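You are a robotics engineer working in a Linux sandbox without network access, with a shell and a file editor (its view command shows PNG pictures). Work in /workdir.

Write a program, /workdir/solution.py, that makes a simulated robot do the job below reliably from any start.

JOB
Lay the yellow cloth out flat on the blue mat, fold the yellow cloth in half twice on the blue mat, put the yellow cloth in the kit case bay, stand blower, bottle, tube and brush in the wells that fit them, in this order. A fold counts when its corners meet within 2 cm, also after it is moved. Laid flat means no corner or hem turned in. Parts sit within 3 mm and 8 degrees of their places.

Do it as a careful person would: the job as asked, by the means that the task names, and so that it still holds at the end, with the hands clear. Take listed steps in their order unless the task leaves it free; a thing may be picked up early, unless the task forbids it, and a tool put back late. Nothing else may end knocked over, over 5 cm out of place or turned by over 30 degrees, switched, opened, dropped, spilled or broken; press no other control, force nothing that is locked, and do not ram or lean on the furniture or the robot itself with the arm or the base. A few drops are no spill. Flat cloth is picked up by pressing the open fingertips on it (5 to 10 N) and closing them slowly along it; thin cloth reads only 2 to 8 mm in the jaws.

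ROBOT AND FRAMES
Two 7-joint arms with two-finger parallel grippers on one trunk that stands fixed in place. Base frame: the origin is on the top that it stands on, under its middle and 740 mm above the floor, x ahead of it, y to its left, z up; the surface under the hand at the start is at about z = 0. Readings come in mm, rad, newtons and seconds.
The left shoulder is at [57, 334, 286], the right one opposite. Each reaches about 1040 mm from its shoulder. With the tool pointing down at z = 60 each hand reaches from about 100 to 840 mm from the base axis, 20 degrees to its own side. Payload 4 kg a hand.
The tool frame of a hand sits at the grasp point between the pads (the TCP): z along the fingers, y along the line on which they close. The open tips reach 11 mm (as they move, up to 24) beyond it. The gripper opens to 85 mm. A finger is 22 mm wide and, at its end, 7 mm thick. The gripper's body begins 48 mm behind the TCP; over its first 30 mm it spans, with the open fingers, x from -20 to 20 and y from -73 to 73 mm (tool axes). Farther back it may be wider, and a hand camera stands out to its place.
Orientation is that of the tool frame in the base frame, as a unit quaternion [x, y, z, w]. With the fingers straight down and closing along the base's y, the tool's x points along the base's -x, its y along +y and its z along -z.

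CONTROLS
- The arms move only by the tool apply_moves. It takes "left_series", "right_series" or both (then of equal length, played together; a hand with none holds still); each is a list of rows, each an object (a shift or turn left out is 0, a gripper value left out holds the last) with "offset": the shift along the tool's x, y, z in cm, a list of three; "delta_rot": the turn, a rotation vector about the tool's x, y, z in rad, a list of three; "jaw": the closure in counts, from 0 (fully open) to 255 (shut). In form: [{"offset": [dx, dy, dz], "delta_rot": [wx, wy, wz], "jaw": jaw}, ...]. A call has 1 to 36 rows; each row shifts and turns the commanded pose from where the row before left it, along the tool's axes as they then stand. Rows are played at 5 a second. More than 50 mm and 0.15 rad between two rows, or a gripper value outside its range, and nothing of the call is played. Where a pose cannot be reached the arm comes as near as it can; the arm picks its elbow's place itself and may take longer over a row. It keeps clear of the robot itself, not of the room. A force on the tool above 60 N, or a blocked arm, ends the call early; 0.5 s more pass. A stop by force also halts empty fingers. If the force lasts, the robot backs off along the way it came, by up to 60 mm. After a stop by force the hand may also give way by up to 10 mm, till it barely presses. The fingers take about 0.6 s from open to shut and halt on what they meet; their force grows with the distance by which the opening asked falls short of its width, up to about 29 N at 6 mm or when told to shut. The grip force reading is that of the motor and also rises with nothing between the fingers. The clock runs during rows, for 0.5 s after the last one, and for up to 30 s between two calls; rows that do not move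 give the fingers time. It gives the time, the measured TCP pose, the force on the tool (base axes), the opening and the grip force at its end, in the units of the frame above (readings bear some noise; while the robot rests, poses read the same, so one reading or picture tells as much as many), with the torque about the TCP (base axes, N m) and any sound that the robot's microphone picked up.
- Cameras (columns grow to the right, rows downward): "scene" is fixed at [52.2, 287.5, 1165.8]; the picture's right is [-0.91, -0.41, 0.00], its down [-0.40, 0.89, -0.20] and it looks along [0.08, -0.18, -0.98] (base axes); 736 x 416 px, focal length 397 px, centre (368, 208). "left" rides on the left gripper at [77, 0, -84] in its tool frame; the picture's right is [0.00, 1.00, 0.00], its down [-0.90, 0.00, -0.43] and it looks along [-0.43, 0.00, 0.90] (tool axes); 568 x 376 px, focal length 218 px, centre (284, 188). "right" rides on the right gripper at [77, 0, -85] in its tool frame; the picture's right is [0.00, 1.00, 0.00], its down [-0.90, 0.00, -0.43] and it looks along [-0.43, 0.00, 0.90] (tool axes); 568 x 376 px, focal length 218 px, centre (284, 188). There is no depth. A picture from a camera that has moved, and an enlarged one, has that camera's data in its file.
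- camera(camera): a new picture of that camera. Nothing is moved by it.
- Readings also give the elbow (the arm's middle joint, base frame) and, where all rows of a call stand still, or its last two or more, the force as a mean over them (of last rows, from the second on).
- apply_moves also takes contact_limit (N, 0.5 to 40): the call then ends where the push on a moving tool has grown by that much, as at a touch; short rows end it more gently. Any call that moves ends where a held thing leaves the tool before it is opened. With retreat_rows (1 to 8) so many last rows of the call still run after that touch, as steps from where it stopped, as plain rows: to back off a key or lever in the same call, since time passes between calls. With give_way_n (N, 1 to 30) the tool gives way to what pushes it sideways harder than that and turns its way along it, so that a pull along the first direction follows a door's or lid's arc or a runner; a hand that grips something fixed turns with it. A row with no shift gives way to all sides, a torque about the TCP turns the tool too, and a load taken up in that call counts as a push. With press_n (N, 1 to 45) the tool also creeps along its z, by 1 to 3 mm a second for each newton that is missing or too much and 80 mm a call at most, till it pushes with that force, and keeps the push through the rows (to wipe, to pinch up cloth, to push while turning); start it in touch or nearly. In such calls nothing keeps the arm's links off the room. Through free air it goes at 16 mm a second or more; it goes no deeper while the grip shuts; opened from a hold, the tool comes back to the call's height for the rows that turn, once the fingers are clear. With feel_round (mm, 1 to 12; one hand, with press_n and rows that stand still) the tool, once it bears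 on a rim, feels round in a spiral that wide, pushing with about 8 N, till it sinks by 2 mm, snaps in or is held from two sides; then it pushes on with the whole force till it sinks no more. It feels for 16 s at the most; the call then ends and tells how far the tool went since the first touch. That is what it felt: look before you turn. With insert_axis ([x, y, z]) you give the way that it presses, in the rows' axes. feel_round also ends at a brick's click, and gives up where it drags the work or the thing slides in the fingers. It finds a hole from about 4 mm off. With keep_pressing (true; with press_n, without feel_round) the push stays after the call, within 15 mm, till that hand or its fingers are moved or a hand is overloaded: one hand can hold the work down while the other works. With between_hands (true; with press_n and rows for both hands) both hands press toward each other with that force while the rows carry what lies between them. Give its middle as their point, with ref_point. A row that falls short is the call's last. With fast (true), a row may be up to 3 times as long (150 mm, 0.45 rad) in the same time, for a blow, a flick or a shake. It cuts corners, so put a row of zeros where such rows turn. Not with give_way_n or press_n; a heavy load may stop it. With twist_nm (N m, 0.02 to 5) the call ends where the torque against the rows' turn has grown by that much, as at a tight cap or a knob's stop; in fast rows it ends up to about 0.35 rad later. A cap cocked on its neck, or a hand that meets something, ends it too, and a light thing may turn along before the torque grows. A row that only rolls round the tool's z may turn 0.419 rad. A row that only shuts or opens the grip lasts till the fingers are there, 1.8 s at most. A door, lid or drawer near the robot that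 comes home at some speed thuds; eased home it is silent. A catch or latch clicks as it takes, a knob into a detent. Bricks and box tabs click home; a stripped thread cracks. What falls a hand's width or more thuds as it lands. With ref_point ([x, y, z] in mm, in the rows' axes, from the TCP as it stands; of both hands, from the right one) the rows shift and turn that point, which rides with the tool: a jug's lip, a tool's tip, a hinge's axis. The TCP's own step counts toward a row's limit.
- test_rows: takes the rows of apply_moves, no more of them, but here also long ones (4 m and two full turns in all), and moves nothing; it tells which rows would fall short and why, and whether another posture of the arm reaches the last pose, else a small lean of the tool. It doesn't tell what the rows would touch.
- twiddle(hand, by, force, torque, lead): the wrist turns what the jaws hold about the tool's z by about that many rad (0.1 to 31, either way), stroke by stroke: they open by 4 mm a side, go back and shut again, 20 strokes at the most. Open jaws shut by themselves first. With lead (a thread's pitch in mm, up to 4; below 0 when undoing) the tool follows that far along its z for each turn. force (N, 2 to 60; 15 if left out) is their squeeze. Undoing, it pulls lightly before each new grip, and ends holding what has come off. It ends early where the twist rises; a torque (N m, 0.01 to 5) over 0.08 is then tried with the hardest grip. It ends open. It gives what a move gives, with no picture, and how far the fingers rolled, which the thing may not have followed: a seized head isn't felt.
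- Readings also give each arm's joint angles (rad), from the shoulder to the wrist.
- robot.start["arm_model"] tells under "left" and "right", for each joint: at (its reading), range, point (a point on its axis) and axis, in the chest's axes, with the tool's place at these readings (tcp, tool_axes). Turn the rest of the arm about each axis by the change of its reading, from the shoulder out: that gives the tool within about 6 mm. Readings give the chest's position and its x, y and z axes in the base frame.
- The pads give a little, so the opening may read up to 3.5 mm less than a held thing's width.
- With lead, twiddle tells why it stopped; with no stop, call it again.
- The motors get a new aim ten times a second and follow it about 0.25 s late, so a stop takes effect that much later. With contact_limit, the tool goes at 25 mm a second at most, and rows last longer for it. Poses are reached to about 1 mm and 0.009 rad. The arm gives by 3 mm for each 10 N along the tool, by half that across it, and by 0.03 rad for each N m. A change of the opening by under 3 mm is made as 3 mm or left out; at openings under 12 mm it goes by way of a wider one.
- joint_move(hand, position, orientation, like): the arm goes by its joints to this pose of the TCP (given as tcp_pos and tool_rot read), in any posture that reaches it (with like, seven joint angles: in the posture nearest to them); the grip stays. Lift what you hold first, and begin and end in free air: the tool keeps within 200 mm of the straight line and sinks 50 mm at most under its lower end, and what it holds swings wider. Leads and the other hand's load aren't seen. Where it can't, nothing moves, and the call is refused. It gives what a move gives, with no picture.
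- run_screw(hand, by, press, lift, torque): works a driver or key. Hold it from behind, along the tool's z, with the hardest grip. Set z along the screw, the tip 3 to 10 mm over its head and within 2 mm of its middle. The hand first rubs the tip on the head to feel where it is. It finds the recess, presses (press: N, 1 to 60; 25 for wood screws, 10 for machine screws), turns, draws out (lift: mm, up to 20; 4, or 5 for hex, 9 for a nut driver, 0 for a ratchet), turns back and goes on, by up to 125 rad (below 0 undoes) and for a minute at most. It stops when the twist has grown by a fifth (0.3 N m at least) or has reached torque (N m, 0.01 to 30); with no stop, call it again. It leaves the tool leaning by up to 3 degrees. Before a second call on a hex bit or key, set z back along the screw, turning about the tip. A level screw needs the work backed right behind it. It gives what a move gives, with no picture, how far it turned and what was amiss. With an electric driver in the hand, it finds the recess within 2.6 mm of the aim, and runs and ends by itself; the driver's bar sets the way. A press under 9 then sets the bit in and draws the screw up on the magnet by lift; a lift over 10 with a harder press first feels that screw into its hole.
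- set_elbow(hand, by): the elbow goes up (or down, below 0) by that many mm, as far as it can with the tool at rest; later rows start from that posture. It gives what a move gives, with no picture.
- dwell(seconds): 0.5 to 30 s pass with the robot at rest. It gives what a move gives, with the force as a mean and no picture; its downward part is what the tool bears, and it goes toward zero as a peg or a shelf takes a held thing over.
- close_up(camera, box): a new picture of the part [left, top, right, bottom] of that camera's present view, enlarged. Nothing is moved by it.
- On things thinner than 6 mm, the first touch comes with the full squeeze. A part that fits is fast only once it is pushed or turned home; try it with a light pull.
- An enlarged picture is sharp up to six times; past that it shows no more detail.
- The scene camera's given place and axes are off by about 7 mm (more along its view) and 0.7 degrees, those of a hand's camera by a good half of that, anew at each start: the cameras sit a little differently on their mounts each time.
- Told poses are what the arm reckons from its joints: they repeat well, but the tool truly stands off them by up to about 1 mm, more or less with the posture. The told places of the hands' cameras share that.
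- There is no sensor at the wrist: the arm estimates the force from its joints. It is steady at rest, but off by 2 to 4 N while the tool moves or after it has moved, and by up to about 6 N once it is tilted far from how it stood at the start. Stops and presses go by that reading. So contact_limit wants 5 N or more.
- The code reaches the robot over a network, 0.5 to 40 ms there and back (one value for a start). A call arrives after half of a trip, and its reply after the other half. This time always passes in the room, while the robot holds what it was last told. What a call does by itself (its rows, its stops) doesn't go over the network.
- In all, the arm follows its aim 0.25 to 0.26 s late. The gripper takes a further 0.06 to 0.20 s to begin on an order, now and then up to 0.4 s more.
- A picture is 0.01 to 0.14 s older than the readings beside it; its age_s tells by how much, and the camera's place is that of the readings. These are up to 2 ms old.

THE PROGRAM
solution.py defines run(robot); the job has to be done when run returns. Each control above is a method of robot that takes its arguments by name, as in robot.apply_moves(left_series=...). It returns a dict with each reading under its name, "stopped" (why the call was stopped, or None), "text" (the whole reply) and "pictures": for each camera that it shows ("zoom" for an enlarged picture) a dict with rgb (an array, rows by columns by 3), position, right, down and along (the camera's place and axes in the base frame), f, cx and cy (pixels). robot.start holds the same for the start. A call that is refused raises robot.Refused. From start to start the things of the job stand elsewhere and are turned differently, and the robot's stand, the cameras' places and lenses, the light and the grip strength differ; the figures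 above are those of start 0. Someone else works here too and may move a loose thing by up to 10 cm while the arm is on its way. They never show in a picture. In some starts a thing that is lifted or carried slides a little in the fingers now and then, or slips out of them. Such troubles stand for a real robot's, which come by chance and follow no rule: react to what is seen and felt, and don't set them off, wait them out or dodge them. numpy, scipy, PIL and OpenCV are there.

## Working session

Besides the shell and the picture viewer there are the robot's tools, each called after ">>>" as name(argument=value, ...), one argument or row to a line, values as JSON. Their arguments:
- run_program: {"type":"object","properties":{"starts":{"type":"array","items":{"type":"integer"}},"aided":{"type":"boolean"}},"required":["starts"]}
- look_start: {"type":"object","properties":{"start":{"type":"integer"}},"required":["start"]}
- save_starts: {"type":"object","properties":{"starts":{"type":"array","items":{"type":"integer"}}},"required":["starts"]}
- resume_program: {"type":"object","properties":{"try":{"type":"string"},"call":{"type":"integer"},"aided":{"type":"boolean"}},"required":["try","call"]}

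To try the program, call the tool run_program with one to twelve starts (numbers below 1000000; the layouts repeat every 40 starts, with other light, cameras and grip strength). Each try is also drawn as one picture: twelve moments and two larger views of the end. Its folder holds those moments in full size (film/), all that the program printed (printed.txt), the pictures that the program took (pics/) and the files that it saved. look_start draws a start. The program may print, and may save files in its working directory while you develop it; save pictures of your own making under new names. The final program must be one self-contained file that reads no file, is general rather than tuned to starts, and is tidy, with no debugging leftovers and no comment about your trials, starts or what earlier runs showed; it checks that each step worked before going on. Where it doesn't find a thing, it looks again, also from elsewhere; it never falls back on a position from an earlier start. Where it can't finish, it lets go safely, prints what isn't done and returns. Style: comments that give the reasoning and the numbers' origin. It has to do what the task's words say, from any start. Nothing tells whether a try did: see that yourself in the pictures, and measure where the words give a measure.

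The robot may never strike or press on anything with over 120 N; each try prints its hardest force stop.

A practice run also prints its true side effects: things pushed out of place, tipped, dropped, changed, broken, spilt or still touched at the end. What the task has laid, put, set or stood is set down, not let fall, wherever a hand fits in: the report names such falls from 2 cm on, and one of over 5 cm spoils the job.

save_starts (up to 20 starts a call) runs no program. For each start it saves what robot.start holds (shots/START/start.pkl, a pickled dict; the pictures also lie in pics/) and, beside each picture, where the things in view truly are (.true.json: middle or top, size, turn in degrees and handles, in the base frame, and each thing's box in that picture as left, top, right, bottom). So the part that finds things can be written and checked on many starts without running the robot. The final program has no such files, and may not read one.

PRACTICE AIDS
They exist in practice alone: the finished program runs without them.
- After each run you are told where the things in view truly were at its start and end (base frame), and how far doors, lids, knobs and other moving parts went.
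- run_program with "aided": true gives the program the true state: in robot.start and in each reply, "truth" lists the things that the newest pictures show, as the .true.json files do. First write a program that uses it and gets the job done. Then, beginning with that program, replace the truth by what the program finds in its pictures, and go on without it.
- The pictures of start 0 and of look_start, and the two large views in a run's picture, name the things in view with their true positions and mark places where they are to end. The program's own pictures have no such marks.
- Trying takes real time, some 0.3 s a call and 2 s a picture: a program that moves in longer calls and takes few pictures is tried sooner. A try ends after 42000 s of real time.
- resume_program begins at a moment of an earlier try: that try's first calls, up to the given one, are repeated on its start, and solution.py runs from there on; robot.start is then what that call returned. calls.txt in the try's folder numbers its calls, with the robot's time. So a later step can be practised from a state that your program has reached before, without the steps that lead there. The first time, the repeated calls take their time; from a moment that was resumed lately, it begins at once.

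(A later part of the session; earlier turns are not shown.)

```bash
cd /workdir; cat dev/e29.py; cat dev/full.py; cat dev/hang.py; cat dev/survey.py
```

```text
YAWS={'left':270,'right':-270}
def jaw_at(point,yaw,lean,opening):
    p=Pose(point,yaw,lean);c=p.axes[:,1]*np.sign(p.axes[0,1])
    return p.moved(-opening/2*c-tip_reach(opening)*p.axes[:,2])
def push(c,x0,x1,y):
    s,a=c.site,c.arms;at=lambda x,z:{'left':Pose([x-11,y,z+tip_reach(85)],180)}
    s.travel({**at(x0-10,70),'right':ASIDE},85)
    a.go(Step(at(x0-10,12),speed=100),Step(at(x0-10,1.0),speed=30),Step(rows=1),Step(at(x1,1.0),speed=35),Step(rows=1),Step(at(x1-8,1.0),speed=40),Step(at(x1-8,80)),Step(rows=2));both(s,'pushed',['left'])
def edge_grip(c,y,half,V):
    s,a=c.site,c.arms;rim=s.far+7;th=V.get('lean',25)
    P=lambda dx,z,w:{h:jaw_at([rim+dx,y+SIDE[h]*half,z],YAWS[h],(th,5*SIDE[h]),w) for h in HANDS}
    s.travel(P(32,70,85),85)
    a.go(Step(P(32,-25,85),speed=90),Step(P(14,-25,85),speed=40),Step(P(4,-8,85),speed=30),Step(P(2,5,85),speed=30),Step(rows=1));both(s,'under',[])
    a.go(*(Step(P(2,5,w),dict.fromkeys(HANDS,w)) for w in(70,55,42,30,22,15,9,4,0)),Step(rows=2));both(s,'shut',[])
def corner_seen(c,hand,guess,side):
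    s=c.site;v=s.eyes.look(hand,box_round(guess,60,0,5));xs=np.arange(45,-45,-.5)
    def first(p0,d):
        P=at_height(p0+np.arange(-8,9,4)[:,None,None]*left_of(d)+xs[:,None]*d,2)
        Y=v.sample(v.colours['yellow'],P)>.5;return float(np.median(xs[np.argmax(Y,axis=1)]))
    x=first(guess+[0,-side*22],np.array([1.,0]));y=first(guess+[x-22,0],np.array([0.,side]))
    return guess+[x,side*y]
def t2(c,o,V):
    s,a=c.site,c.arms;rim=s.far+7;near,far=o.side(180),o.side(0);y=far.middle[1];half=far.length/2-11
    push(c,near.middle[0],near.middle[0]+rim+20-far.middle[0],near.middle[1])
    y=(corner_seen(c,'left',np.array([rim+20,y+77]),1)[1]*0+y)
    edge_grip(c,y,half,V);D=V.get('D',20);L=CLOTH-D;Y=0;half-=1
    H=lambda x,z,lean=0,y=Y:{h:holding([x,y+SIDE[h]*half,z],YAWS[h],(lean,5*SIDE[h])) for h in HANDS}
    end=s.far-8
    a.go(Step(H(rim-5,60,20,y),speed=80),Step(H(rim-10,200,5,y),speed=130),Step(H(rim+20,L+10,0,y),speed=130),Step(H(rim+55,L+20),speed=130),Step(rows=3),Step(H(rim+55,170),speed=130),Step(rows=2));both(s,'hanging',[])
    xr=end-V.get('back',185)
    a.go(Step(H(rim-10,140),speed=110),Step(H(xr,120),speed=90),Step(rows=3));both(s,'half',['left'])
    K={h:corner_seen(c,h,np.array([end,Y+SIDE[h]*77.]),SIDE[h]) for h in HANDS};log('seen',R0(list(K.values())))
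    more=np.mean([k[0] for k in K.values()])-end
    if more>3: a.go(Step(H(xr-more,120),speed=60),Step(rows=2));K={h:k-[more,0] for h,k in K.items()}
    x=np.mean([k[0] for k in K.values()])-D;yy=K['left'][1]-11-half
    a.go(Step(H(x-115,108,8,yy),speed=80),Step(H(x-75,80,16,yy),speed=80),Step(H(x-42,48,22,yy),speed=70),Step(rows=2));both(s,'close',['left'])
    K={h:corner_seen(c,h,K[h],SIDE[h]) for h in HANDS};log('seen',R0(list(K.values())));yy=K['left'][1]-11-half
    E=lambda dx,z,w:{h:jaw_at([K[h][0]-D+dx,yy+SIDE[h]*half,z],YAWS[h],(28,5*SIDE[h]),w) for h in HANDS}
    a.go(Step(E(-14,20,0),speed=60),Step(E(0,9,0),speed=40),Step(rows=2));both(s,'landed',[])
    a.go(Step(E(0,9,18),dict.fromkeys(HANDS,18),rows=3),Step(rows=1),Step(E(D+6,9,18),speed=35),Step(E(D+30,40,18),speed=60),Step(E(D+30,80,18)),Step(rows=2));both(s,'free',['left'])
def stow4(c,V):
    s,a=c.site,c.arms;o=c.look();case=s.case;rim=s.far+7;O=20
    crease,free=o.side(180),o.side(0);log('sides',R0([crease.start,crease.end,free.start,free.end]))
    y=free.middle[1];half=free.length/2-11
    push(c,min(crease.start[0],crease.end[0]),crease.middle[0]+rim+O-free.middle[0],crease.middle[1])
    edge_grip(c,y,half,V)
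    pinch=Pinch(20,bite=0,layers=1);marks=[Mark(np.array([rim+O,y+k*half]),np.array([-1.,0]),O) for k in(1,-1)]
    way=c.trailing_way(marks,pinch,0,150,case.place(BAY_MIDDLE+[57,0]),case.turn,135)
    end=c.trail(way,way.poses[0]);both(s,'laid',[])
    a.go(Step(shifted(end,z=6),speed=30),Step(shifted(end,0*heading(case.turn),6),dict.fromkeys(HANDS,14),rows=3),Step(rows=2),Step(shifted(end,4*heading(case.turn),70),speed=60),Step(rows=2));both(s,'stowed')
@guarded
def run(r):
    V=variant();s=site_for(r);c=Cloth(s);o=cached_look(c,'strip11');t2(c,o,V)
    if cdist(SPY.corners(),SPY.corners()).max()<30: stow4(c,V)
IRON=0;STOW='open'
@guarded
def run(r):
    globals().update(variant())
    s=site_for(r);c=Cloth(s);p=Parts(s)
    p.clear_mat(c.look())
    try: c.finish()
    except Trouble as t: print('CLOTH FAILED',t)
    p.locate()
    for n in WELLS: p.stand(n)
# ---------------------------------------------------------------- the hanging cloth


def turned(points, angle):
    """Points turned about the upright through the origin."""
    return np.asarray(points) @ Rotation.from_euler("z", angle, degrees=True).as_matrix().T


@dataclass(frozen=True, eq=False)
class Tip:
    """A corner or a fold's end that juts out of the hanging cloth. seen is about the number of views
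    whose outlines bend there; facing is the bearing in which it juts."""
    point: np.ndarray
    seen: float
    facing: float

    @property
    def distance(self):
        return float(np.linalg.norm(self.point))

    @property
    def promise(self):
        """A tip about one side's length from the grip lies on a hem near the next corner. One that
        juts out far hangs alone; near the axis two corners often hang together like a shut book."""
        return min(self.seen, 5) + np.linalg.norm(self.point[:2]) / 25 - abs(self.distance - 290) / 22


class Drape:
    """The hanging cloth, from side views at several turns of the holding hand. Its points count
    from the grip, and stand as they do at yaw 0."""
    LOW, HIGH = np.array([-150.0, -450.0]), np.array([150.0, -110.0])  # of the upright plane that a view is drawn on

    def __init__(self, grip, views):
        self.eye, self.across, self.outside, self.bends = {}, {}, {}, {}
        for yaw, view in views.items():
            self.eye[yaw] = turned(view.position - grip, -yaw)
            self.across[yaw] = unit(np.cross(UP, self.eye[yaw]))
            plane = grip + turned(self.from_plane(yaw, grid(self.LOW, self.HIGH, 1.0)), yaw)
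            mask, line = largest_patch(view.sample(view.colours["deep yellow"], plane))
            self.outside[yaw] = ndimage.distance_transform_edt(view.shows(plane) & ~mask)
            # The outline also bends where the picture's border cuts it.
            bends, inside = line[sharp_bends(line)], ndimage.binary_erosion(view.shows(plane), iterations=12)
            self.bends[yaw] = self.LOW + bends[inside[tuple(bends.astype(int).T)]]

    def from_plane(self, yaw, spots):
        return spots[..., :1] * self.across[yaw] + spots[..., 1:] * UP

    def on_plane(self, yaw, points):
        eye = self.eye[yaw]
        rays, normal = points - eye, unit(eye * [1, 1, 0])
        return (eye - rays * (eye @ normal) / (rays @ normal)[..., None]) @ np.array([self.across[yaw], UP]).T

    def misses(self, points):
        """In how many views these points lie off the cloth; 4 mm are allowed for its swaying."""
        gaps = [ndimage.map_coordinates(outside, (self.on_plane(yaw, points) - self.LOW).T, order=1, mode="nearest")
                for yaw, outside in self.outside.items()]
        return np.clip((np.array(gaps) - 4) / 8, 0, 1).sum(axis=0)

    def facing(self, point):
        """Away from the cloth that hangs just above this point."""
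        near = grid((-36, -36), (37, 37), 3.0).reshape(-1, 2)
        near = near[np.linalg.norm(near, axis=1) < 36]
        weights = np.exp(-2 * self.misses(point + at_height(near, 20)))
        return bearing(-weights @ near)

    @cached_property
    def tips(self):
        """Each bend of an outline is followed along its line of sight to where most other views bend too."""
        found = []
        for yaw, bends in self.bends.items():
            for spot in self.from_plane(yaw, bends):
                points = spot + np.arange(-90, 91, 2)[:, None] * unit(spot - self.eye[yaw])
                seen = sum(np.exp(-(cdist(self.on_plane(other, points), self.bends[other]).min(axis=1) / 9) ** 2)
                           for other in self.bends if len(self.bends[other])) - self.misses(points)
                found.append((seen.max(), points[np.argmax(seen)]))
        tips = []
        for seen, point in sorted(found, key=lambda pair: -pair[0]):
            if seen > 1.5 and all(np.linalg.norm(point - tip.point) > 25 for tip in tips):
                tips.append(Tip(point, float(seen), self.facing(point)))
        return tips
# ---------------------------------------------------------------- the survey


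CRUISE = 190.0  # TCP height at which fingers and camera pass over the tallest thing, the blower (116)
# The mast's foot and the arms' bases, as stacks of balls.
POSTS = (np.array([(x, y, z) for x, y in ((0, 0), (60, 330), (60, -330)) for z in range(0, 200, 30)], float),
         np.repeat([68.0, 55.0, 55.0], 7))


class Site:
    """The robot with what it has learnt of the table: the case, the mat's edges and the cameras' corrections."""

    def __init__(self, robot):
        self.robot = robot
        self.arms = Arms(robot)
        self.eyes = Eyes(robot, self.arms)
        self.case, self.far, self.right = None, None, None
        self.things, self.stood = {}, []  # by name; the names of those that stand in their wells

    def others(self, but):
        return [POSTS] + [thing.balls for name, thing in self.things.items() if name != but]

    def clearance(self, balls, but=None):
        """The least gap between these balls and the case's walls, the robot's posts and the things."""
        middles, radii = balls
        local = self.case.local(middles)
        outside = np.linalg.norm(np.maximum(np.abs(local) - CASE_HALF, 0), axis=1)
        inside = np.maximum(np.min(BAY_HALF - np.abs(local - BAY_MIDDLE), axis=1), 0)
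        walls = np.hypot(outside + inside, np.maximum(middles[:, 2] - CASE_TOP, 0))
        return min(np.min(walls - radii), *(gap_between(balls, other) for other in self.others(but)))

    def over_case(self):
        """A pose from which the left camera has all wells in sight, ahead of its fingers."""
        return tilted([370, self.case.centre[1] + 125, 390], 90, 25)

    def follow_case(self, view):
        """Checks in a whole view that the case is where it was, and finds it anew if it isn't."""
        empty = [name for name in WELLS if name not in self.stood] or list(WELLS)[-1:]
        wells = measure_wells(view, self.case, empty)
        if len(wells) < min(len(empty), 2):
            case, match = match_case(view, self.case.turn + np.arange(-32, 33, 2))
            log('case anew', R0(case.centre), case.turn, round(match, 2))
            if match > 0.45 and np.abs(case.outline() - self.case.outline()).max() > 6:
                self.move_case(fit_case(case, measure_wells(view, case, empty)))

    def move_case(self, case):
        self.case = case
        self.things.update({name: standing(name, case.well(name), CASE_FLOOR) for name in self.stood})

    def lookout(self, y, reaches):
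        """Poses from which the cameras look down on the mat from either side of y. Each sees 420 mm
        toward the other and 60 the other way, where its fingers begin. From x = 380 on, the
        upper arms lean forward, away from where the first joint winds."""
        return {hand: tilted([x, y + 195 * SIDE[hand], 380], 70 * SIDE[hand], 25) for hand, x in zip(HANDS, reaches)}

    def way_to(self, goal, opening=JAW_MAX):
        """A way through the air to these poses on which the empty hands keep apart; None if there is none."""
        now = self.arms.aim
        goal = {**now, **goal}
        high = {hand: now[hand].raised(max(CRUISE - now[hand].pos[2], 0)) for hand in HANDS}
        over = {hand: goal[hand].raised(max(CRUISE - goal[hand].pos[2], 0)) for hand in HANDS}

        def apart(poses):
            between = (poses["left"].pos - poses["right"].pos) * [1, 1, 0]
            shift = unit(between) * max(380 - np.linalg.norm(between), 0) / 2
            return {hand: poses[hand].moved(SIDE[hand] * shift) for hand in HANDS}

        # At the ends of this line, high over the table, each hand can turn any way.
        free = {hand: Pose([420, 230 * SIDE[hand], 330], high[hand].yaw) for hand in HANDS}
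        detours = [[], [apart(over)], [apart(high)], [apart(high), apart(over)]]
        detours += [[apart(high), {**apart(high), hand: apart(over)[hand]}, apart(over)] for hand in HANDS]
        detours += [[free, {hand: replace(free[hand], yaw=over[hand].yaw) for hand in HANDS}]]
        widest = max(opening, *self.arms.jaw.values())
        least = min(4, hands_gap(high, widest) - 2, hands_gap(over, widest) - 2)
        for detour in detours:
            way = [high, *detour, over, goal]
            passed = [poses for first, last in zip(way, way[1:-1]) for poses in along_way(first, last)]
            if all(hands_gap(poses, widest) > least for poses in passed) and self.arms.can_follow(way):
                return way
        return None

    def unwind(self, limit):
        """Moves close by a shoulder wind that arm's first joint toward its stop. While it is unwound
        the hand may sink by 50 mm, so it is first lifted."""
        wound = [hand for hand in HANDS if self.arms.winding(hand) > limit]
        low = {hand: pose.raised(CRUISE + 50 - pose.pos[2]) for hand, pose in self.arms.aim.items() if pose.pos[2] < CRUISE + 45}
        if wound and low:
            self.arms.move(Step(low), Step(rows=1))
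        for hand in wound:
            self.arms.unwind(hand)

    def travel(self, goal, opening=JAW_MAX):
        for limit in (50, 12):
            self.unwind(limit)
            way = self.way_to(goal, opening)
            if way:
                self.arms.settle(Step(way[0]), *(Step(poses, dict.fromkeys(HANDS, opening)) for poses in way[1:]))
                return
        raise Trouble("no clear way was found for the hands")

    def withdraw(self):
        """Opens the jaws a little wider than they stand, and lifts the hands straight off the table."""
        self.arms.move(Step(jaws={hand: min(self.arms.width(hand) + 20, JAW_MAX) for hand in HANDS}, rows=4))
        self.arms.move(Step({hand: pose.raised(max(CRUISE - pose.pos[2], 0)) for hand, pose in self.arms.aim.items()}, speed=100))

    def find_case(self):
        for x, y in ((420, 60), (380, 160), (460, -40)):
            self.travel({hand: tilted([x, y + 140 * SIDE[hand], 330], 30 * SIDE[hand], 25) for hand in HANDS})
            views = [self.eyes.look(camera) for camera in self.eyes.mounts]
            case, match = max((match_case(view) for view in views), key=lambda result: result[1])
            if match > 0.6:
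                return case, views
        raise Trouble("the kit case wasn't found")

    def survey(self):
        """Sees the wells and the mat's edges with each hand turned several ways, which shows up the
        errors of its camera's mount: they turn with the hand, and the table doesn't."""
        case, views = self.find_case()
        strip = case.place(STRIP_MIDDLE)

        def over(dx, dy, z, yaw, tilt):
            return tilted(at_height(strip + [dx, dy], z), yaw, tilt)

        views += [self.eyes.look(camera, case.strip_box()) for camera in self.eyes.mounts]
        aside = tilted([430, strip[1] + 200, 400], 90, 25)
        for left, right, near in ((over(60, 60, 230, 75, 25), over(100, -520, 300, -100, 25), "left"),
                                  (over(50, 40, 300, 170, 12), over(100, -480, 300, -175, 15), "left"),
                                  (aside, over(20, -100, 190, -85, 30), "right"),
                                  (aside, over(70, -100, 190, -25, 10), "right")):
            self.unwind(50)
            self.arms.settle(Step({"left": left, "right": right}))
            views += [self.eyes.look(near, case.strip_box()), self.eyes.look(near)]
            if near == "left":
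                views.append(self.eyes.look("right"))
        self.case, self.far, self.right = calibrate(self.eyes, views, case)
```

```bash
cd /workdir; wc dev/cloth.py; sed -n 1,330p dev/cloth.py
```

```text
  593  4235 35251 dev/cloth.py
# ---------------------------------------------------------------- handling the cloth

PRESS = 0.8       # the arm gives 3 mm for 10 N: this and the cloth's 1.7 mm press with about 8 N
INSET = 16.0      # of a pinch from the corner: half a finger and a margin
SLACK = 3.0       # left between two grips, since taut cloth would be pulled out of one
LOOP = 7.0        # of the lower half goes into the crease's loop when it is trailed down
DOUBLE = 2.55     # a ridge of one layer reads 1.6 to 2.4 in the jaws, one of two layers 2.6 to 3.8
LAYER, TIP_THICK = 0.67, 7.0
EMPTY = 0.25      # shut jaws read 0.0, and 0.7 more for each layer between them
NEAR = 125.0      # the least x for hanging cloth, which then clears the mast's foot
HANG = np.array([350.0, 40.0, 470.0])  # the cloth's diagonal (424) then hangs clear of the case
HANG_YAWS = 135.0 + np.arange(-150, 151, 30)
WATCH = tilted([350, -220, 215], -90, 75)
ASIDE = tilted([430, -330, 250], -90, 45)
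LEANS = sorted(itertools.product((0, 5, -5, 10, -10, 15, -15, 20, -20, 28, 35), repeat=2), key=np.linalg.norm)
HEAP, FLAT, STRIP, PACKET, STOWED = range(5)


@dataclass(frozen=True)
class Pinch:
    """A way to take hold of flat cloth. On an edge it closes across the edge, with the outer
    fingertip that far on the cloth (bite) and the inner one at rest."""
    opening: float
    bite: float = None
    layers: int = 1

    @property
    def depth(self):
        return self.bite + self.opening


HEM = Pinch(28.0, bite=3.0)  # narrower ones often push up no ridge
MIDDLE = Pinch(36.0)
# Friction takes only the layer that is touched. So on folded cloth the outer finger starts
# on the mat and scoops: it pushes all the hems before it, which buckles them up together.
SCOOP_TWO = Pinch(42.0, bite=-6.0, layers=2)
SCOOP_FOUR = Pinch(50.0, bite=-6.0, layers=4)


def holding(point, yaw, lean):
    """The pose that has the shut fingertips' middle at this point."""
    pose = Pose(point, yaw, lean)
    return pose.moved(-tip_reach(0) * pose.axes[:, 2])


def tips_at(point, yaw, tilt):
    """The pose with the shut fingertips' middle above this point, and their lowest edge at its height."""
    return holding(point + HALF_FINGER * abs(np.sin(np.radians(tilt))) * UP, yaw, tilt * heading(yaw))


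def tips_of(pose):
    return pose.pos + tip_reach(0) * pose.axes[:, 2]


def eased(hand, pose):
    """The pose, leant about its fingertips as little as it takes to be in reach."""
    away = unit((pose.wrist - SHOULDER[hand])[:2])
    options = (holding(tips_of(pose), pose.yaw, pose.lean + way * more * away) for more in range(0, 41, 4) for way in (1, -1))
    return next((option for option in options if in_reach(hand, option)), pose)


def scooping(pose, inward, opening, rise):
    """The upright pose, opened outward and rolled about its inner pad's lower edge till the outer fingertip's
    back edge is that much lower. That back edge comes to the height at which the shut fingertips were."""
    roll = np.arcsin(min(rise / (opening + TIP_THICK), 0.1))
    edge = tips_of(pose) + (opening + TIP_THICK) * np.sin(roll) * UP
    rolled = Pose(edge + opening / 2 * at_height(-np.cos(roll) * inward, -np.sin(roll)), pose.yaw, pose.lean - np.degrees(roll) * inward)
    return rolled.moved(-tip_reach(opening) * rolled.axes[:, 2])


def shifted(poses, xy=(0, 0), z=0.0):
    return {hand: pose.moved(at_height(xy, z)) for hand, pose in poses.items()}


def span_of(poses):
    return tips_of(poses["left"]) - tips_of(poses["right"])


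def spaced(poses, by):
    """Both hands' poses, this much further apart."""
    return {hand: pose.moved(SIDE[hand] * by / 2 * unit(span_of(poses))) for hand, pose in poses.items()}


@dataclass(frozen=True, eq=False)
class Mark:
    """Where a hand is to hold the cloth: this deep inside a point of the rim."""
    rim: np.ndarray
    inward: np.ndarray
    depth: float

    @property
    def point(self):
        return at_height(self.rim + self.depth * self.inward, 0)


def edge_marks(edge, pinch):
    return [Mark(rim, edge.inward, pinch.depth)
            for rim in (edge.start + INSET * edge.along, edge.end - INSET * edge.along)]


@dataclass(frozen=True)
class Way:
    """Both hands' poses from a pinch to its release, and the mark that each one takes."""
    cost: float
    poses: list
    marks: dict


def cheapest(ways):
    return min(filter(None, ways), key=lambda way: way.cost, default=None)


class Cloth:
    """Lays the cloth out, folds it and puts it into the bay. It looks before each step and
    goes on from the state that it sees, so a step that failed is made good."""

    def __init__(self, site):
        self.site, self.arms = site, site.arms
        self.stage, self.spreads = HEAP, 0
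        self.random = np.random.default_rng(1)

    @property
    def middle(self):
        """Where the flat cloth is to lie: 18 inside the mat's far edge and 45 from the case."""
        return np.array([self.site.far - 18, self.site.case.outline()[:, 1].min() - 45]) - CLOTH / 2

    def in_bay(self, xy, margin=0.0):
        return bool(np.all(np.abs(self.site.case.local(xy) - BAY_MIDDLE) < BAY_HALF - margin))

    def floor(self, xy):
        return CASE_FLOOR if self.in_bay(xy) else 0.0

    def look(self):
        """Finds the cloth and checks on the case from afar, then takes the outline from four sides."""
        site = self.site
        site.travel({**site.lookout(self.middle[1], (380, 380)), "left": site.over_case()})
        whole = [site.eyes.look(hand) for hand in HANDS]
        site.follow_case(whole[0])
        rough = Outline(whole, (10, site.right), (site.far + 40, site.case.centre[1] + 140))
        low, high = rough.line.min(axis=0) - 30, rough.line.max(axis=0) + 30
        box, views = box_round((low + high) / 2, (high - low) / 2, 0, 20), []
        for reaches in ((380, 480), (480, 380)):
            site.travel(site.lookout(np.clip(rough.middle[1], -150, 220), reaches))
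            views += [site.eyes.look(hand, box) for hand in HANDS]
        outline = Outline(views, low, high, self.floor(rough.middle) + 1)
        if DEBUG: dump(outline, self)
        return outline

    def stage_of(self, outline):
        """What the outline shows. A heap can look like a fold, so it counts one step on at the most."""
        lengths = np.array(sorted(outline.side_pairs, key=sum))
        stray = max(outline.stray(edge) for edge in outline.sides)
        inside = outline.line[:, 0].max() < self.site.far + 4

        def sized(short, long):
            return all(low < length < high for pair, (low, high) in zip(lengths, (short, long)) for length in pair)

        # A fold whose corners miss by some mm leaves the cloth wider than its half by half of that.
        whole, half = (CLOTH - 16, CLOTH + 14), (CLOTH / 2 - 14, CLOTH / 2 + 11)
        packet = sized(half, half) and stray < 14
        stages = {STOWED: packet and self.in_bay(outline.line, -2), PACKET: packet and not self.in_bay(outline.middle),
                  STRIP: sized(half, whole) and stray < 11,
                  FLAT: sized(whole, whole) and stray < 10.5 and outline.least_reach > CLOTH - 23
                  and outline.area > 0.965 * CLOTH ** 2}
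        log('sides', R0(lengths), round(stray, 1), round(outline.least_reach), round(outline.area / CLOTH ** 2, 3), inside)
        return max((stage for stage, seen in stages.items() if seen and inside and stage <= self.stage + 1), default=HEAP)

    # ------------------------------------------------------------ pinching

    def has_room(self, hand, pose, opening, margin=8.0):
        return in_reach(hand, pose) and self.site.clearance(hand_balls(pose, opening)) > margin

    @staticmethod
    def pressed(poses, opening, slide):
        """Where the hands press on the mat with open fingers if, on shutting, they are to slide to these poses."""
        return shifted(poses, -np.asarray(slide), tip_reach(opening) - tip_reach(0) - PRESS)

    def pinch(self, poses, opening, slide=(0, 0)):
        """Presses the fingertips on the cloth, shuts them and lifts them just off it. Returns the jaws' openings."""
        start = self.pressed(poses, opening, slide)
        self.arms.go(Step(shifted(start, z=13), speed=120), Step(start, speed=30), Step(rows=1),
                     Step(shifted(poses, z=-PRESS), dict.fromkeys(poses, 0), rows=7), Step(rows=2),
                     Step(shifted(poses, z=6), speed=30), Step(rows=1))
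        log('pinch', [self.arms.width(h) for h in poses])
        return {hand: self.arms.width(hand) for hand in poses}

    @staticmethod
    def scoop_steps(poses, marks, pinch):
        """The steps that scoop up an edge, with one hand after the other: a fingertip that leant would let
        the lowest layer slip under it, so each stands upright while the other one leans away."""
        waiting = {hand: scooping(pose, marks[hand].inward, pinch.opening, 0).raised(70) for hand, pose in poses.items()}
        openings, steps = np.linspace(pinch.opening, 0, 12), []
        # The inner finger first pins the layers, so that they buckle between the fingers.
        # Then it is eased off them, so that the outer one can't lift off the mat.
        rises = LAYER * pinch.layers + np.interp(openings, (0, pinch.opening - 12, pinch.opening), (1.5, 0.8, -0.1))
        for hand, idle in OTHER.items():
            aside = eased(idle, holding(tips_of(waiting[idle]), poses[idle].yaw, poses[idle].lean - poses[hand].lean))
            upright = holding(at_height(tips_of(poses[hand]), -PRESS), poses[hand].yaw, (0, 0))
            way = [scooping(upright, marks[hand].inward, opening, rise) for opening, rise in zip(openings, rises)]
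            waiting[hand] = poses[hand].raised(6)
            steps += [Step({idle: aside}), Step({hand: way[0].raised(13)}, speed=120), Step({hand: way[0]}, speed=30), Step(rows=2),
                      *(Step({hand: pose}, {hand: opening}) for pose, opening in zip(way[1:], openings[1:])),
                      Step(rows=2), Step({hand: upright.raised(7)}, speed=30)]
        return steps + [Step(waiting), Step(rows=1)]

    def can_scoop(self, way, pinch):
        """For the moment that it takes, the arm may swing its elbow aside to roll the hand 45 degrees further."""
        return all(in_reach(hand, pose, WRIST_ROLL + 45) and self.site.clearance(hand_balls(pose, pinch.opening)) > 5
                   for step in self.scoop_steps(way.poses[0], way.marks, pinch) for hand, pose in (step.poses or {}).items())

    def scoop(self, poses, marks, pinch):
        """Returns the jaws' openings."""
        self.arms.go(*self.scoop_steps(poses, marks, pinch))
        log('scoop', [self.arms.width(h) for h in poses])
        if DEBUG: SPY.peek(); log('scooped', SPY.cloth(), SPY.spreadof())
        return {hand: self.arms.width(hand) for hand in poses}

    def unscoop(self, poses, outward, pinch):
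        """Opens the outer fingers just above the layers, and the ridge springs flat behind them."""
        low, slide = shifted(poses, z=LAYER * pinch.layers + 2), pinch.opening / 2 * outward
        self.arms.go(Step(low, speed=30), Step(shifted(low, slide, tip_reach(pinch.opening) - tip_reach(0)), dict.fromkeys(HANDS, pinch.opening), rows=6),
                     Step(rows=2), Step(shifted(poses, slide, 70), speed=100))

    def unpinch(self, poses, opening, slide=(0, 0)):
        """Undoes a pinch: the fingertips press on the cloth and draw its ridge flat as they open."""
        end = self.pressed(poses, opening + 3, slide)
        self.arms.go(Step(shifted(poses, z=-PRESS), speed=30), Step(end, dict.fromkeys(poses, opening + 3), rows=7),
                     Step(rows=1), Step(shifted(end, z=9), speed=30), Step(shifted(end, z=70)))

    def pair_way(self, marks, stations, pinch):
        """The best way for both hands through these pairs of points, closing across the line between them.
        They lean along it as little as it takes to have reach and room. None if no way does."""
        ways = []
        for first, *cameras in itertools.product((0, 1), (0, 180), (0, 180)):
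            ends = {"left": first, "right": 1 - first}
            turns = np.unwrap([bearing(pair[first] - pair[1 - first]) for pair in stations], period=360)
            if np.abs(wrap(turns - 90)).max() > 112:  # the arms would cross
                continue
            yaws, apart = {}, {}
            for hand, camera in zip(HANDS, cameras):
                halfway = Pose(stations[len(turns) // 2][ends[hand]], turns.mean() + camera)
                yaws[hand] = turns - turns.mean() + unwound(hand, halfway).yaw
                apart[hand] = SIDE[hand] * (-1 if camera else 1)

            def poses_at(index, leans):
                return {hand: tips_at(stations[index][ends[hand]], yaws[hand][index], apart[hand] * lean)
                        for hand, lean in zip(HANDS, leans)}

            def fits(poses):
                return (all(self.has_room(hand, pose, pinch.opening + 4) for hand, pose in poses.items())
                        and hands_gap(poses, pinch.opening + 4) > 4 and arms_gap(poses) > 10)

            slide = self.slide_of(pinch, marks[0])
            take = next((leans for leans in LEANS if fits(poses_at(0, leans)) and fits(shifted(poses_at(0, leans), -slide))), None)
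            lay = take and next((leans for leans in LEANS if fits(poses_at(-1, leans))), None)
            for start, end in ((take, take), (take, lay)) if lay else ():
                poses = [{hand: eased(hand, pose) for hand, pose in poses_at(index, leans).items()}
                         for index, leans in enumerate(np.linspace(start, end, len(stations)))]
                if all(fits(pair) for pair in poses):
                    turning = sum(abs(yaws[hand][0] - self.arms.aim[hand].yaw) for hand in HANDS) / 40
                    ways.append(Way(np.abs([start, end]).sum() + np.ptp(turns) / 6 + turning, poses,
                                    {hand: marks[index] for hand, index in ends.items()}))
                    break
        return cheapest(way for way in ways if pinch.layers == 1 or self.can_scoop(way, pinch))

    @staticmethod
    def slide_of(pinch, mark):
        """How far the hands slide while they shut. On an edge the inner fingers stay put, so the cloth isn't dragged."""
        return np.zeros(2) if pinch.bite is None else pinch.opening / 2 * mark.inward

    def trailing_way(self, marks, pinch, lead, hang, end, outward, run):
        """The way to lift the cloth by these marks till it hangs free, and to trail it down for the length
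        of run till the hands are at either side of end. What faced the bearing lead then faces outward."""
        points, back, swing = np.array([mark.point for mark in marks]), -heading(outward), wrap(outward - lead)
        start, end = points.mean(axis=0), at_height(end, self.floor(end))

        def station(middle, share):
            return middle + turned(points - start, share * swing)

        # The hands rise over the cloth's middle, so that it isn't dragged.
        up = at_height(start[:2] + 0.45 * hang * np.mean([mark.inward for mark in marks], axis=0), hang + CASE_TOP)
        up[0] = max(up[0], NEAR)
        top = end + at_height(run * back, hang + CASE_TOP - end[2])
        stations = [points, station(start + [0.1, 0.1, 0.3] * (up - start), 0)]
        stations += [station(up + share * (top - up), share) for share in np.linspace(0, 1, int(abs(swing) / 25) + 3)]
        stations += [station(end + at_height(far * back, z), 1)
                     for far, z in ((run, hang), (run - 0.3 * hang, 0.76 * hang), (30, 25), (8, 8), (0, 0))]
        return self.pair_way(marks, stations, pinch)

    def take(self, outline, way, pinch):
        """Pinches the cloth at the way's marks, after a last look from just above. Returns the
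        hands' poses there and their openings, or None if they can't go that way after all."""
        slide, poses = self.slide_of(pinch, way.marks["left"]), {}
        scooped = [step.poses for step in self.scoop_steps(way.poses[0], way.marks, pinch) if step.poses] if pinch.layers > 1 else []
        for limit in (30, 10):
            self.site.unwind(limit)
            self.site.travel(shifted(way.poses[0], -slide, 70), pinch.opening)
            if self.arms.can_follow(scooped[::2] + way.poses):
                break
        else:
            return None
        log('way', round(way.cost), [(round(p.yaw), round(p.lean @ heading(p.yaw))) for q in (way.poses[0], way.poses[-1]) for p in q.values()])
        for hand, mark in way.marks.items():
            shift = outline.shift_in(self.site.eyes.look(hand, box_round(mark.rim, 55, 0, 5)), mark.rim + 8 * mark.inward)
            if shift is None:
                raise Trouble("the cloth is no longer where it was")
            shift, pose = shift + outline.rim(mark.rim, mark.inward) * mark.inward, way.poses[0][hand]
            poses[hand] = pose.moved(at_height(shift, 0))
            if not self.has_room(hand, poses[hand].moved(at_height(-slide, 0)), pinch.opening + 4, 5):
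                return None
        return poses, self.scoop(poses, way.marks, pinch) if pinch.layers > 1 else self.pinch(poses, pinch.opening, slide)

    def trail(self, way, taken):
        """Carries the cloth along the way, from the poses in which it was taken. Returns the last poses."""
        more = np.linalg.norm(span_of(taken)) - np.linalg.norm(span_of(way.poses[0])) - SLACK
        path = [spaced(poses, more) for poses in way.poses[1:]]
        self.arms.go(*(Step(poses, speed=150) for poses in path[:-4]), Step(rows=4))
        if DEBUG: SPY.peek(); log('hanging', [self.arms.width(h) for h in HANDS], SPY.spreadof())
        self.arms.go(*(Step(poses, speed=speed) for poses, speed in zip(path[-4:-1], (110, 140, 70))))
        return path[-1]

    def let_fall_over(self, poses, outward, layers):
        """Lets go of a crease. It stands up between the fingers, so the rear ones then push it over."""
        ahead, z = heading(outward), 0.8 * layers
        self.arms.go(Step(shifted(poses, z=z), speed=40), Step(shifted(poses, 9 * ahead, z), dict.fromkeys(HANDS, 18), rows=3),
                     Step(rows=1), Step(shifted(poses, 28 * ahead, z + 7), speed=40), Step(shifted(poses, 30 * ahead, 80)))

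    # ------------------------------------------------------------ laying it flat

    def spread(self, outline):
```

```bash
cd /workdir; sed -n 331,900p dev/cloth.py
```

```text
        """Trails the cloth out by the neatest hem, or by a long part of one. Returns whether it did.
        A corner that tucked under tends to do so again, so chance has a growing share in the choice."""
        edges = outline.hems + [(edge, 60 + (CLOTH - edge.length) / 3) for edge in outline.hem_parts
                                if 120 < edge.length < CLOTH - 25]
        plans, depth = [], HEM.bite + HEM.opening
        for number, (edge, flaws) in enumerate(sorted(edges, key=lambda pair: pair[1])[:5]):
            marks, lead = edge_marks(edge, HEM), bearing(-edge.inward)
            for outward in (0, 180):
                if abs(wrap(outward - lead)) < 125 and max(mark.rim[0] for mark in marks) < self.site.far + 3:
                    end = self.middle + (CLOTH / 2 - depth + outward / 30) * heading(outward)
                    run = min(end[0] - NEAR, 370) if outward == 0 else 325
                    way = self.trailing_way(marks, HEM, lead, np.hypot(CLOTH, CLOTH - edge.length) - depth + 5, end, outward, run)
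                    if way:
                        plans.append((flaws + way.cost / 4 + self.random.uniform(0, 8 * self.spreads), number, way, outward))
        tried = []
        for _, number, way, outward in sorted(plans, key=lambda plan: plan[0]):
            if number not in tried and len(tried) < 3:
                tried.append(number)
                log('spread', round(np.linalg.norm(span_of(way.poses[0])) + 2 * INSET), 'faces', round(bearing(-way.marks['left'].inward)), 'to', outward)
                poses, widths = self.take(outline, way, HEM) or (None, None)
                if poses and all(EMPTY < width < DOUBLE + 0.2 for width in widths.values()):
                    self.unpinch(self.trail(way, poses), HEM.opening, -(HEM.opening / 2 + 1.5) * heading(outward))
                    return True
                if poses:
                    self.unpinch(poses, HEM.opening, self.slide_of(HEM, way.marks["left"]))
        return False

    def corner_pinch(self, corner):
        """The left hand's pose and opening for pinching up a corner of the outline; None if it has no room."""
        edge = max(corner.before, corner.after, key=lambda edge: edge.length)
        if edge.length > 35 and corner.angle > 60:
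            closing, opening = edge.inward, 30.0
            inset = min(INSET + self.random.uniform(0, 40), edge.length - 15)
            point = corner.tip + inset * (edge.along if edge is corner.after else -edge.along) + (HEM.bite + opening / 2) * closing
        else:
            closing, opening = left_of(corner.inward), 40.0
            point = corner.tip + (corner.gap + 20) * corner.inward
        options = [unwound("left", tips_at(at_height(point, self.floor(point)), bearing(closing) + side, tilt))
                   for tilt in (0, 12, -12, 24, 36) for side in (90, -90)]
        options = [pose for pose in options if point[0] < self.site.far - 15
                   and self.has_room("left", pose, opening + 4) and in_reach("left", pose.raised(150))]
        pose = min(options, key=lambda pose: np.linalg.norm(pose.lean) + 0.05 * abs(pose.yaw - 100), default=None)
        return pose and (pose, opening)

    def take_corner(self, outline):
        """Lifts the cloth by the bend of its outline that looks most like one of its corners. Chance
        has a share in the choice, lest the same heap come about again and again."""
        def looks(corner):
            return (min(corner.before.length, corner.after.length, 50) - abs(corner.angle - 78) - 3 * corner.gap
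                    + self.random.uniform(0, 20))

        pinches = filter(None, map(self.corner_pinch, sorted(outline.corners, key=looks, reverse=True)))
        for pose, opening in itertools.islice(pinches, 3):
            log('corner', R0(pose.pos), opening, R0(pose.lean), R0(np.sort(np.linalg.norm(SPY.corners()[:, :2] - pose.pos[:2], axis=1))) if SPY.truth else '')
            self.site.unwind(20)
            self.site.travel({"left": pose.raised(70), "right": ASIDE}, opening)
            if self.pinch({"left": pose}, opening)["left"] > EMPTY:
                self.arms.go(Step({"left": pose.raised(150)}, speed=120))
                return
            self.unpinch({"left": pose}, opening)
        raise Trouble("no corner of the cloth could be pinched up")

    def scan(self):
        """Hangs the cloth from the left hand and turns it before the right one's camera."""
        yaws = HANG_YAWS if self.arms.aim["left"].yaw < HANG_YAWS.mean() else HANG_YAWS[::-1]
        self.arms.go(Step({"left": tips_at(HANG, yaws[0], 0), "right": WATCH}, {"right": JAW_MAX}, speed=150), Step(rows=8))
        if self.arms.winding("right") > 15:
            self.arms.unwind("right")
        views = {}
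        for yaw in yaws:
            self.arms.go(Step({"left": tips_at(HANG, yaw, 0)}, rows=5), Step(rows=3))
            views[yaw] = self.site.eyes.look("right", box_round(HANG, 100, HANG[2] - 430, HANG[2] - 130))
        if DEBUG: dump_scan(HANG, views)
        return Drape(HANG, views)

    def snatch(self, tip):
        """Turns this tip of the hanging cloth toward the right hand, which takes it. Returns the spot, or None."""
        yaw = HANG_YAWS.mean() + np.clip(wrap(-62 - tip.facing - HANG_YAWS.mean()), -150, 150)
        facing = np.clip(wrap(tip.facing + yaw), -70, -45)
        spot = HANG + turned(tip.point - 16 * unit(tip.point), yaw) - at_height(18 * heading(facing), 0)
        pose = tilted(spot, facing, 70)
        ready, there = (pose.moved(-back * pose.axes[:, 2]) for back in (100, tip_reach(0)))
        if not (in_reach("right", ready) and self.has_room("right", there, 56)):
            log('no reach', R0(spot), round(facing))
            return None
        turn_rows = int(abs(yaw - self.arms.aim["left"].yaw) / 6) + 1
        self.arms.go(Step({"left": tips_at(HANG, yaw, 0), "right": ready}, {"right": 56}, rows=turn_rows), Step(rows=10))
        self.arms.go(Step({"right": there}, speed=80), Step(jaws={"right": 0}, rows=4), Step(rows=1))
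        log('snatch', round(tip.distance), round(tip.seen, 1), round(np.linalg.norm(tip.point[:2])), R0(spot), round(facing), self.arms.width("right"))
        if self.arms.width("right") > EMPTY:
            return spot
        self.arms.go(Step(jaws={"right": 56}, rows=2), Step({"right": ready}))
        return None

    def lay_from_air(self, spot):
        """Swings the line between the two grips level, and trails the cloth onto the mat toward the
        robot. The grips stay crumpled, but the hem that hung lowest comes to lie free and straight."""
        span = np.linalg.norm(spot - HANG) - 4
        far, y = self.site.far, self.middle[1] - 10
        yaws = {"left": 90 if self.arms.aim["left"].yaw < 180 else 255, "right": -90}
        way = [{hand: eased(hand, holding([far + dx, y + SIDE[hand] * span / 2, z], yaws[hand], (0, 0))) for hand in HANDS}
               for dx, z in ((30, 335), (-35, 270), (-165, 140), (-285, 25), (-315, 10))]
        now, first, swing = dict(self.arms.aim), unit(HANG - spot), []
        for share in np.linspace(0, 1, 7)[1:]:
            line = span * unit((1 - share) * first + share * np.array([0, 1, 0]))
            upper = HANG + [share, share, share ** 2] * ([far + 30, y + span / 2, 335] - HANG)
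            poses = {hand: now[hand].toward(way[0][hand], share) for hand in HANDS}
            swing.append({hand: holding(point, pose.yaw, pose.lean)
                          for (hand, pose), point in zip(poses.items(), (upper, upper - line))})
        self.arms.go(*(Step(poses, speed=150) for poses in swing), Step(rows=5))
        log('level', round(span), [self.arms.width(h) for h in HANDS])
        if DEBUG: SPY.peek()
        self.arms.go(*(Step(poses, speed=140) for poses in way[1:]),
                     Step(shifted(way[-1], z=6), dict.fromkeys(HANDS, 36), rows=3), Step(rows=2),
                     Step(shifted(way[-1], z=90), speed=150))

    def flatten(self, outline):
        """Held at both ends of a hem, the cloth falls open. A heap shows no hem, so it is first hung
        from one corner, which brings the next ones out along its lower rim."""
        if self.spreads < (8 if outline.area > 0.8 * CLOTH ** 2 else 3):
            done = self.spread(outline)
            self.spreads += 1
            if done or outline.area > 0.9 * CLOTH ** 2 and self.spreads < 4:
                return
        self.spreads = 0
        self.take_corner(outline)
        tips = sorted((tip for tip in self.scan().tips if 200 < tip.distance < 345), key=lambda tip: -tip.promise)
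        log('tips', R0([(t.distance, t.promise) for t in tips[:4]]))
        for tip in tips[:3]:
            spot = self.snatch(tip)
            if spot is not None:
                self.lay_from_air(spot)
                return
        raise Trouble("no second corner of the hanging cloth could be taken")

    # ------------------------------------------------------------ folding and stowing

    def crease_way(self, outline, across, outward):
        """The way to lift the cloth by the middles of the side that faces across and of the opposite one, and
        to trail it toward outward. It ends midway between the shoulders, where both hands reach all of it."""
        sides, end = [outline.side(across), outline.side(across + 180)], np.array([self.middle[0], 0]) + (CLOTH / 4 - 10) * heading(outward)
        leads = bearing(sides[0].middle - sides[1].middle) + np.array([90, -90])
        return cheapest(self.trailing_way([Mark(side.middle - LOOP / 2 * heading(lead), side.inward, INSET) for side in sides],
                                          MIDDLE, lead, CLOTH / 2 + 8, end, outward, 240)
                        for lead in leads if abs(wrap(outward - lead)) < 125)

    def fold_once(self, outline):
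        """Lifted along its middle, the cloth hangs with its halves face to face, and is trailed down so.
        The corners are never touched, so they stay flat. The crease is laid along x, which puts the
        hands side by side for the next fold; it is trailed toward the case, which is then not in the way."""
        ways = [self.crease_way(outline, across, 90) for across in (0, 90)]
        for way in sorted(filter(None, ways), key=lambda way: way.cost):
            log('fold 1', round(bearing(span_of(way.poses[0]))))
            poses, widths = self.take(outline, way, MIDDLE) or (None, None)
            if poses and min(widths.values()) > EMPTY:
                self.let_fall_over(self.trail(way, poses), 90, 2)
                return
            if poses:
                self.unpinch(poses, MIDDLE.opening)
                raise Trouble("the cloth wasn't pinched up for its first fold")
        self.start_over(outline)

    def start_over(self, outline):
        self.stage = HEAP
        self.flatten(outline)

    def flip_way(self, outline, toward):
        """The way to turn one end of the strip over onto the one that faces toward. The arch is lower than
        a half circle, so the lower half isn't lifted. The hand that has the cloth's corners aims for theirs."""
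        marks, goals = (edge_marks(outline.side(facing), SCOOP_TWO) for facing in (toward + 180, toward))
        points, ends = np.array([mark.point for mark in marks]), np.array([mark.point for mark in goals[::-1]])
        hem = np.argmin(points[:, 1])
        ends[1 - hem] = ends[hem] + (np.linalg.norm(points[0] - points[1]) - 1) * unit(ends[1 - hem] - ends[hem])
        ends -= at_height(5 * goals[0].inward, 0)  # the hems keep a bend from the scoop, which leaves them short
        stations = [points + (1 - np.cos(angle)) / 2 * (ends - points) + 85 * np.sin(angle) * UP
                    for angle in np.radians([0, 20, 45, 70, 90, 110, 135, 155, 172, 180])]
        return self.pair_way(marks, stations, SCOOP_TWO)

    def brush_out(self, poses, ahead):
        """Lets go of an end that was turned over. The scooped ridge falls forward with its hems bent back,
        so the rear fingers then brush it out, 3 above the packet: touching, they would drag its upper half."""
        opening = 56.0
        above, rear = tip_reach(opening) - tip_reach(0) + 6.5, opening / 2 - 3
        self.arms.go(Step(shifted(poses, rear * ahead, above + 5), dict.fromkeys(HANDS, opening), rows=6), Step(rows=3))
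        if DEBUG: both(self.site, 'open')
        if IRON:
            at = rear + SCOOP_TWO.depth + 2
            self.arms.go(*(Step(shifted(poses, far * ahead, above), speed=35) for far in (rear, at)), Step(shifted(poses, at * ahead, above - 6.5), speed=15),
                         Step(rows=5), Step(shifted(poses, at * ahead, above), speed=30), Step(shifted(poses, at * ahead, 70)))
        else:
            self.arms.go(*(Step(shifted(poses, far * ahead, above), speed=35) for far in (rear, rear + SCOOP_TWO.depth + 13)),
                         Step(shifted(poses, (rear + SCOOP_TWO.depth + 17) * ahead, 70)))
        if DEBUG: both(self.site, 'swept')

    def fold_again(self, outline):
        """Two layers can't be pinched up by their middle, so the strip's near end is scooped up and turned over."""
        way = self.flip_way(outline, 0)
        log('fold 2', bool(way))
        poses, widths = way and self.take(outline, way, SCOOP_TWO) or (None, None)
        if poses is None:
            self.start_over(outline)
        elif min(widths.values()) > EMPTY:
            path = [{hand: pose.moved(poses[hand].pos - way.poses[0][hand].pos) for hand, pose in pair.items()} for pair in way.poses]
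            self.arms.go(*(Step(pair, speed=90) for pair in path[1:-1]), Step(shifted(path[-1], z=10), speed=40), Step(rows=2))
            self.brush_out(path[-1], -outline.side(0).inward)
        else:
            self.unscoop(poses, -way.marks["left"].inward, SCOOP_TWO)
            raise Trouble("the strip wasn't scooped up for the second fold")

    def stow(self, outline):
        """Carries the packet by its free ends, which keeps its corners together, and trails it into the bay."""
        turn = 180 if STOW == 'crease' else 0
        pinch = Pinch(38.0, bite=-6.0, layers=4) if turn else SCOOP_FOUR
        case, edge = self.site.case, outline.side(turn)
        way = self.trailing_way(edge_marks(edge, pinch), pinch, bearing(-edge.inward), CLOTH / 2 - pinch.depth + 12,
                                case.place(BAY_MIDDLE + (CLOTH / 4 - pinch.depth) * heading(turn)), case.turn + turn, 135)
        if way is None and turn:
            globals()['STOW'] = 'press'
            return self.stow(outline)
        log('stow', STOW, bool(way))
        poses, widths = way and self.take(outline, way, pinch) or (None, None)
        if poses is None:
            self.start_over(outline)
        elif min(widths.values()) > EMPTY:
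            poses = self.trail(way, poses)
            if STOW == 'press':
                self.unpinch(shifted(poses, z=2), pinch.opening, -(pinch.opening / 2 + 1.5) * heading(case.turn))
            else:
                self.unscoop(poses, heading(case.turn + turn), pinch)
            if DEBUG: both(self.site, 'stowed')
        else:
            self.unscoop(poses, -edge.inward, pinch)
            raise Trouble("the folded cloth wasn't scooped up")

    def recover(self):
        """After a step that failed: lowers what is still held onto the mat, and frees the hands."""
        arms = self.arms
        holders = [hand for hand in HANDS if arms.jaw[hand] < 5 and arms.width(hand) > EMPTY]
        if holders:
            hand, idle = holders[0], OTHER[holders[0]]
            arms.move(Step(jaws={idle: 40}, rows=3), Step({idle: arms.aim[idle].raised(50)}, speed=100))
            arms.move(Step({idle: tilted([430, 400 * SIDE[idle], 330], 90 * SIDE[idle], 30)}))
            # It is first lifted clear of the table's edge, over which it would pull itself down.
            yaw, (x, y) = SIDE[hand] * np.clip(SIDE[hand] * arms.aim[hand].yaw, 45, 240), self.middle
            for point in ((x + 40, y, HANG[2]), (x + 110, y, 400), (x - 110, y, 25)):
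                arms.move(Step({hand: eased(hand, holding(point, yaw, (0, 0)))}, speed=130))
        self.site.withdraw()

    def finish(self):
        steps = {HEAP: self.flatten, FLAT: self.fold_once, STRIP: self.fold_again, PACKET: self.stow}
        for _ in range(ROUNDS):
            try:
                outline = self.look()
                self.stage = self.stage_of(outline)
                log('STAGE', self.stage, SPY.cloth(), SPY.spreadof())
                if DEBUG: SPY.stages.append(self.stage); SPY.check_stop(self)
                if self.stage == STOWED:
                    return
                steps[self.stage](outline)
            except Trouble as trouble:
                print("Trying again:", trouble)
                self.recover()
        raise Trouble("the cloth didn't come to lie as it should")
```

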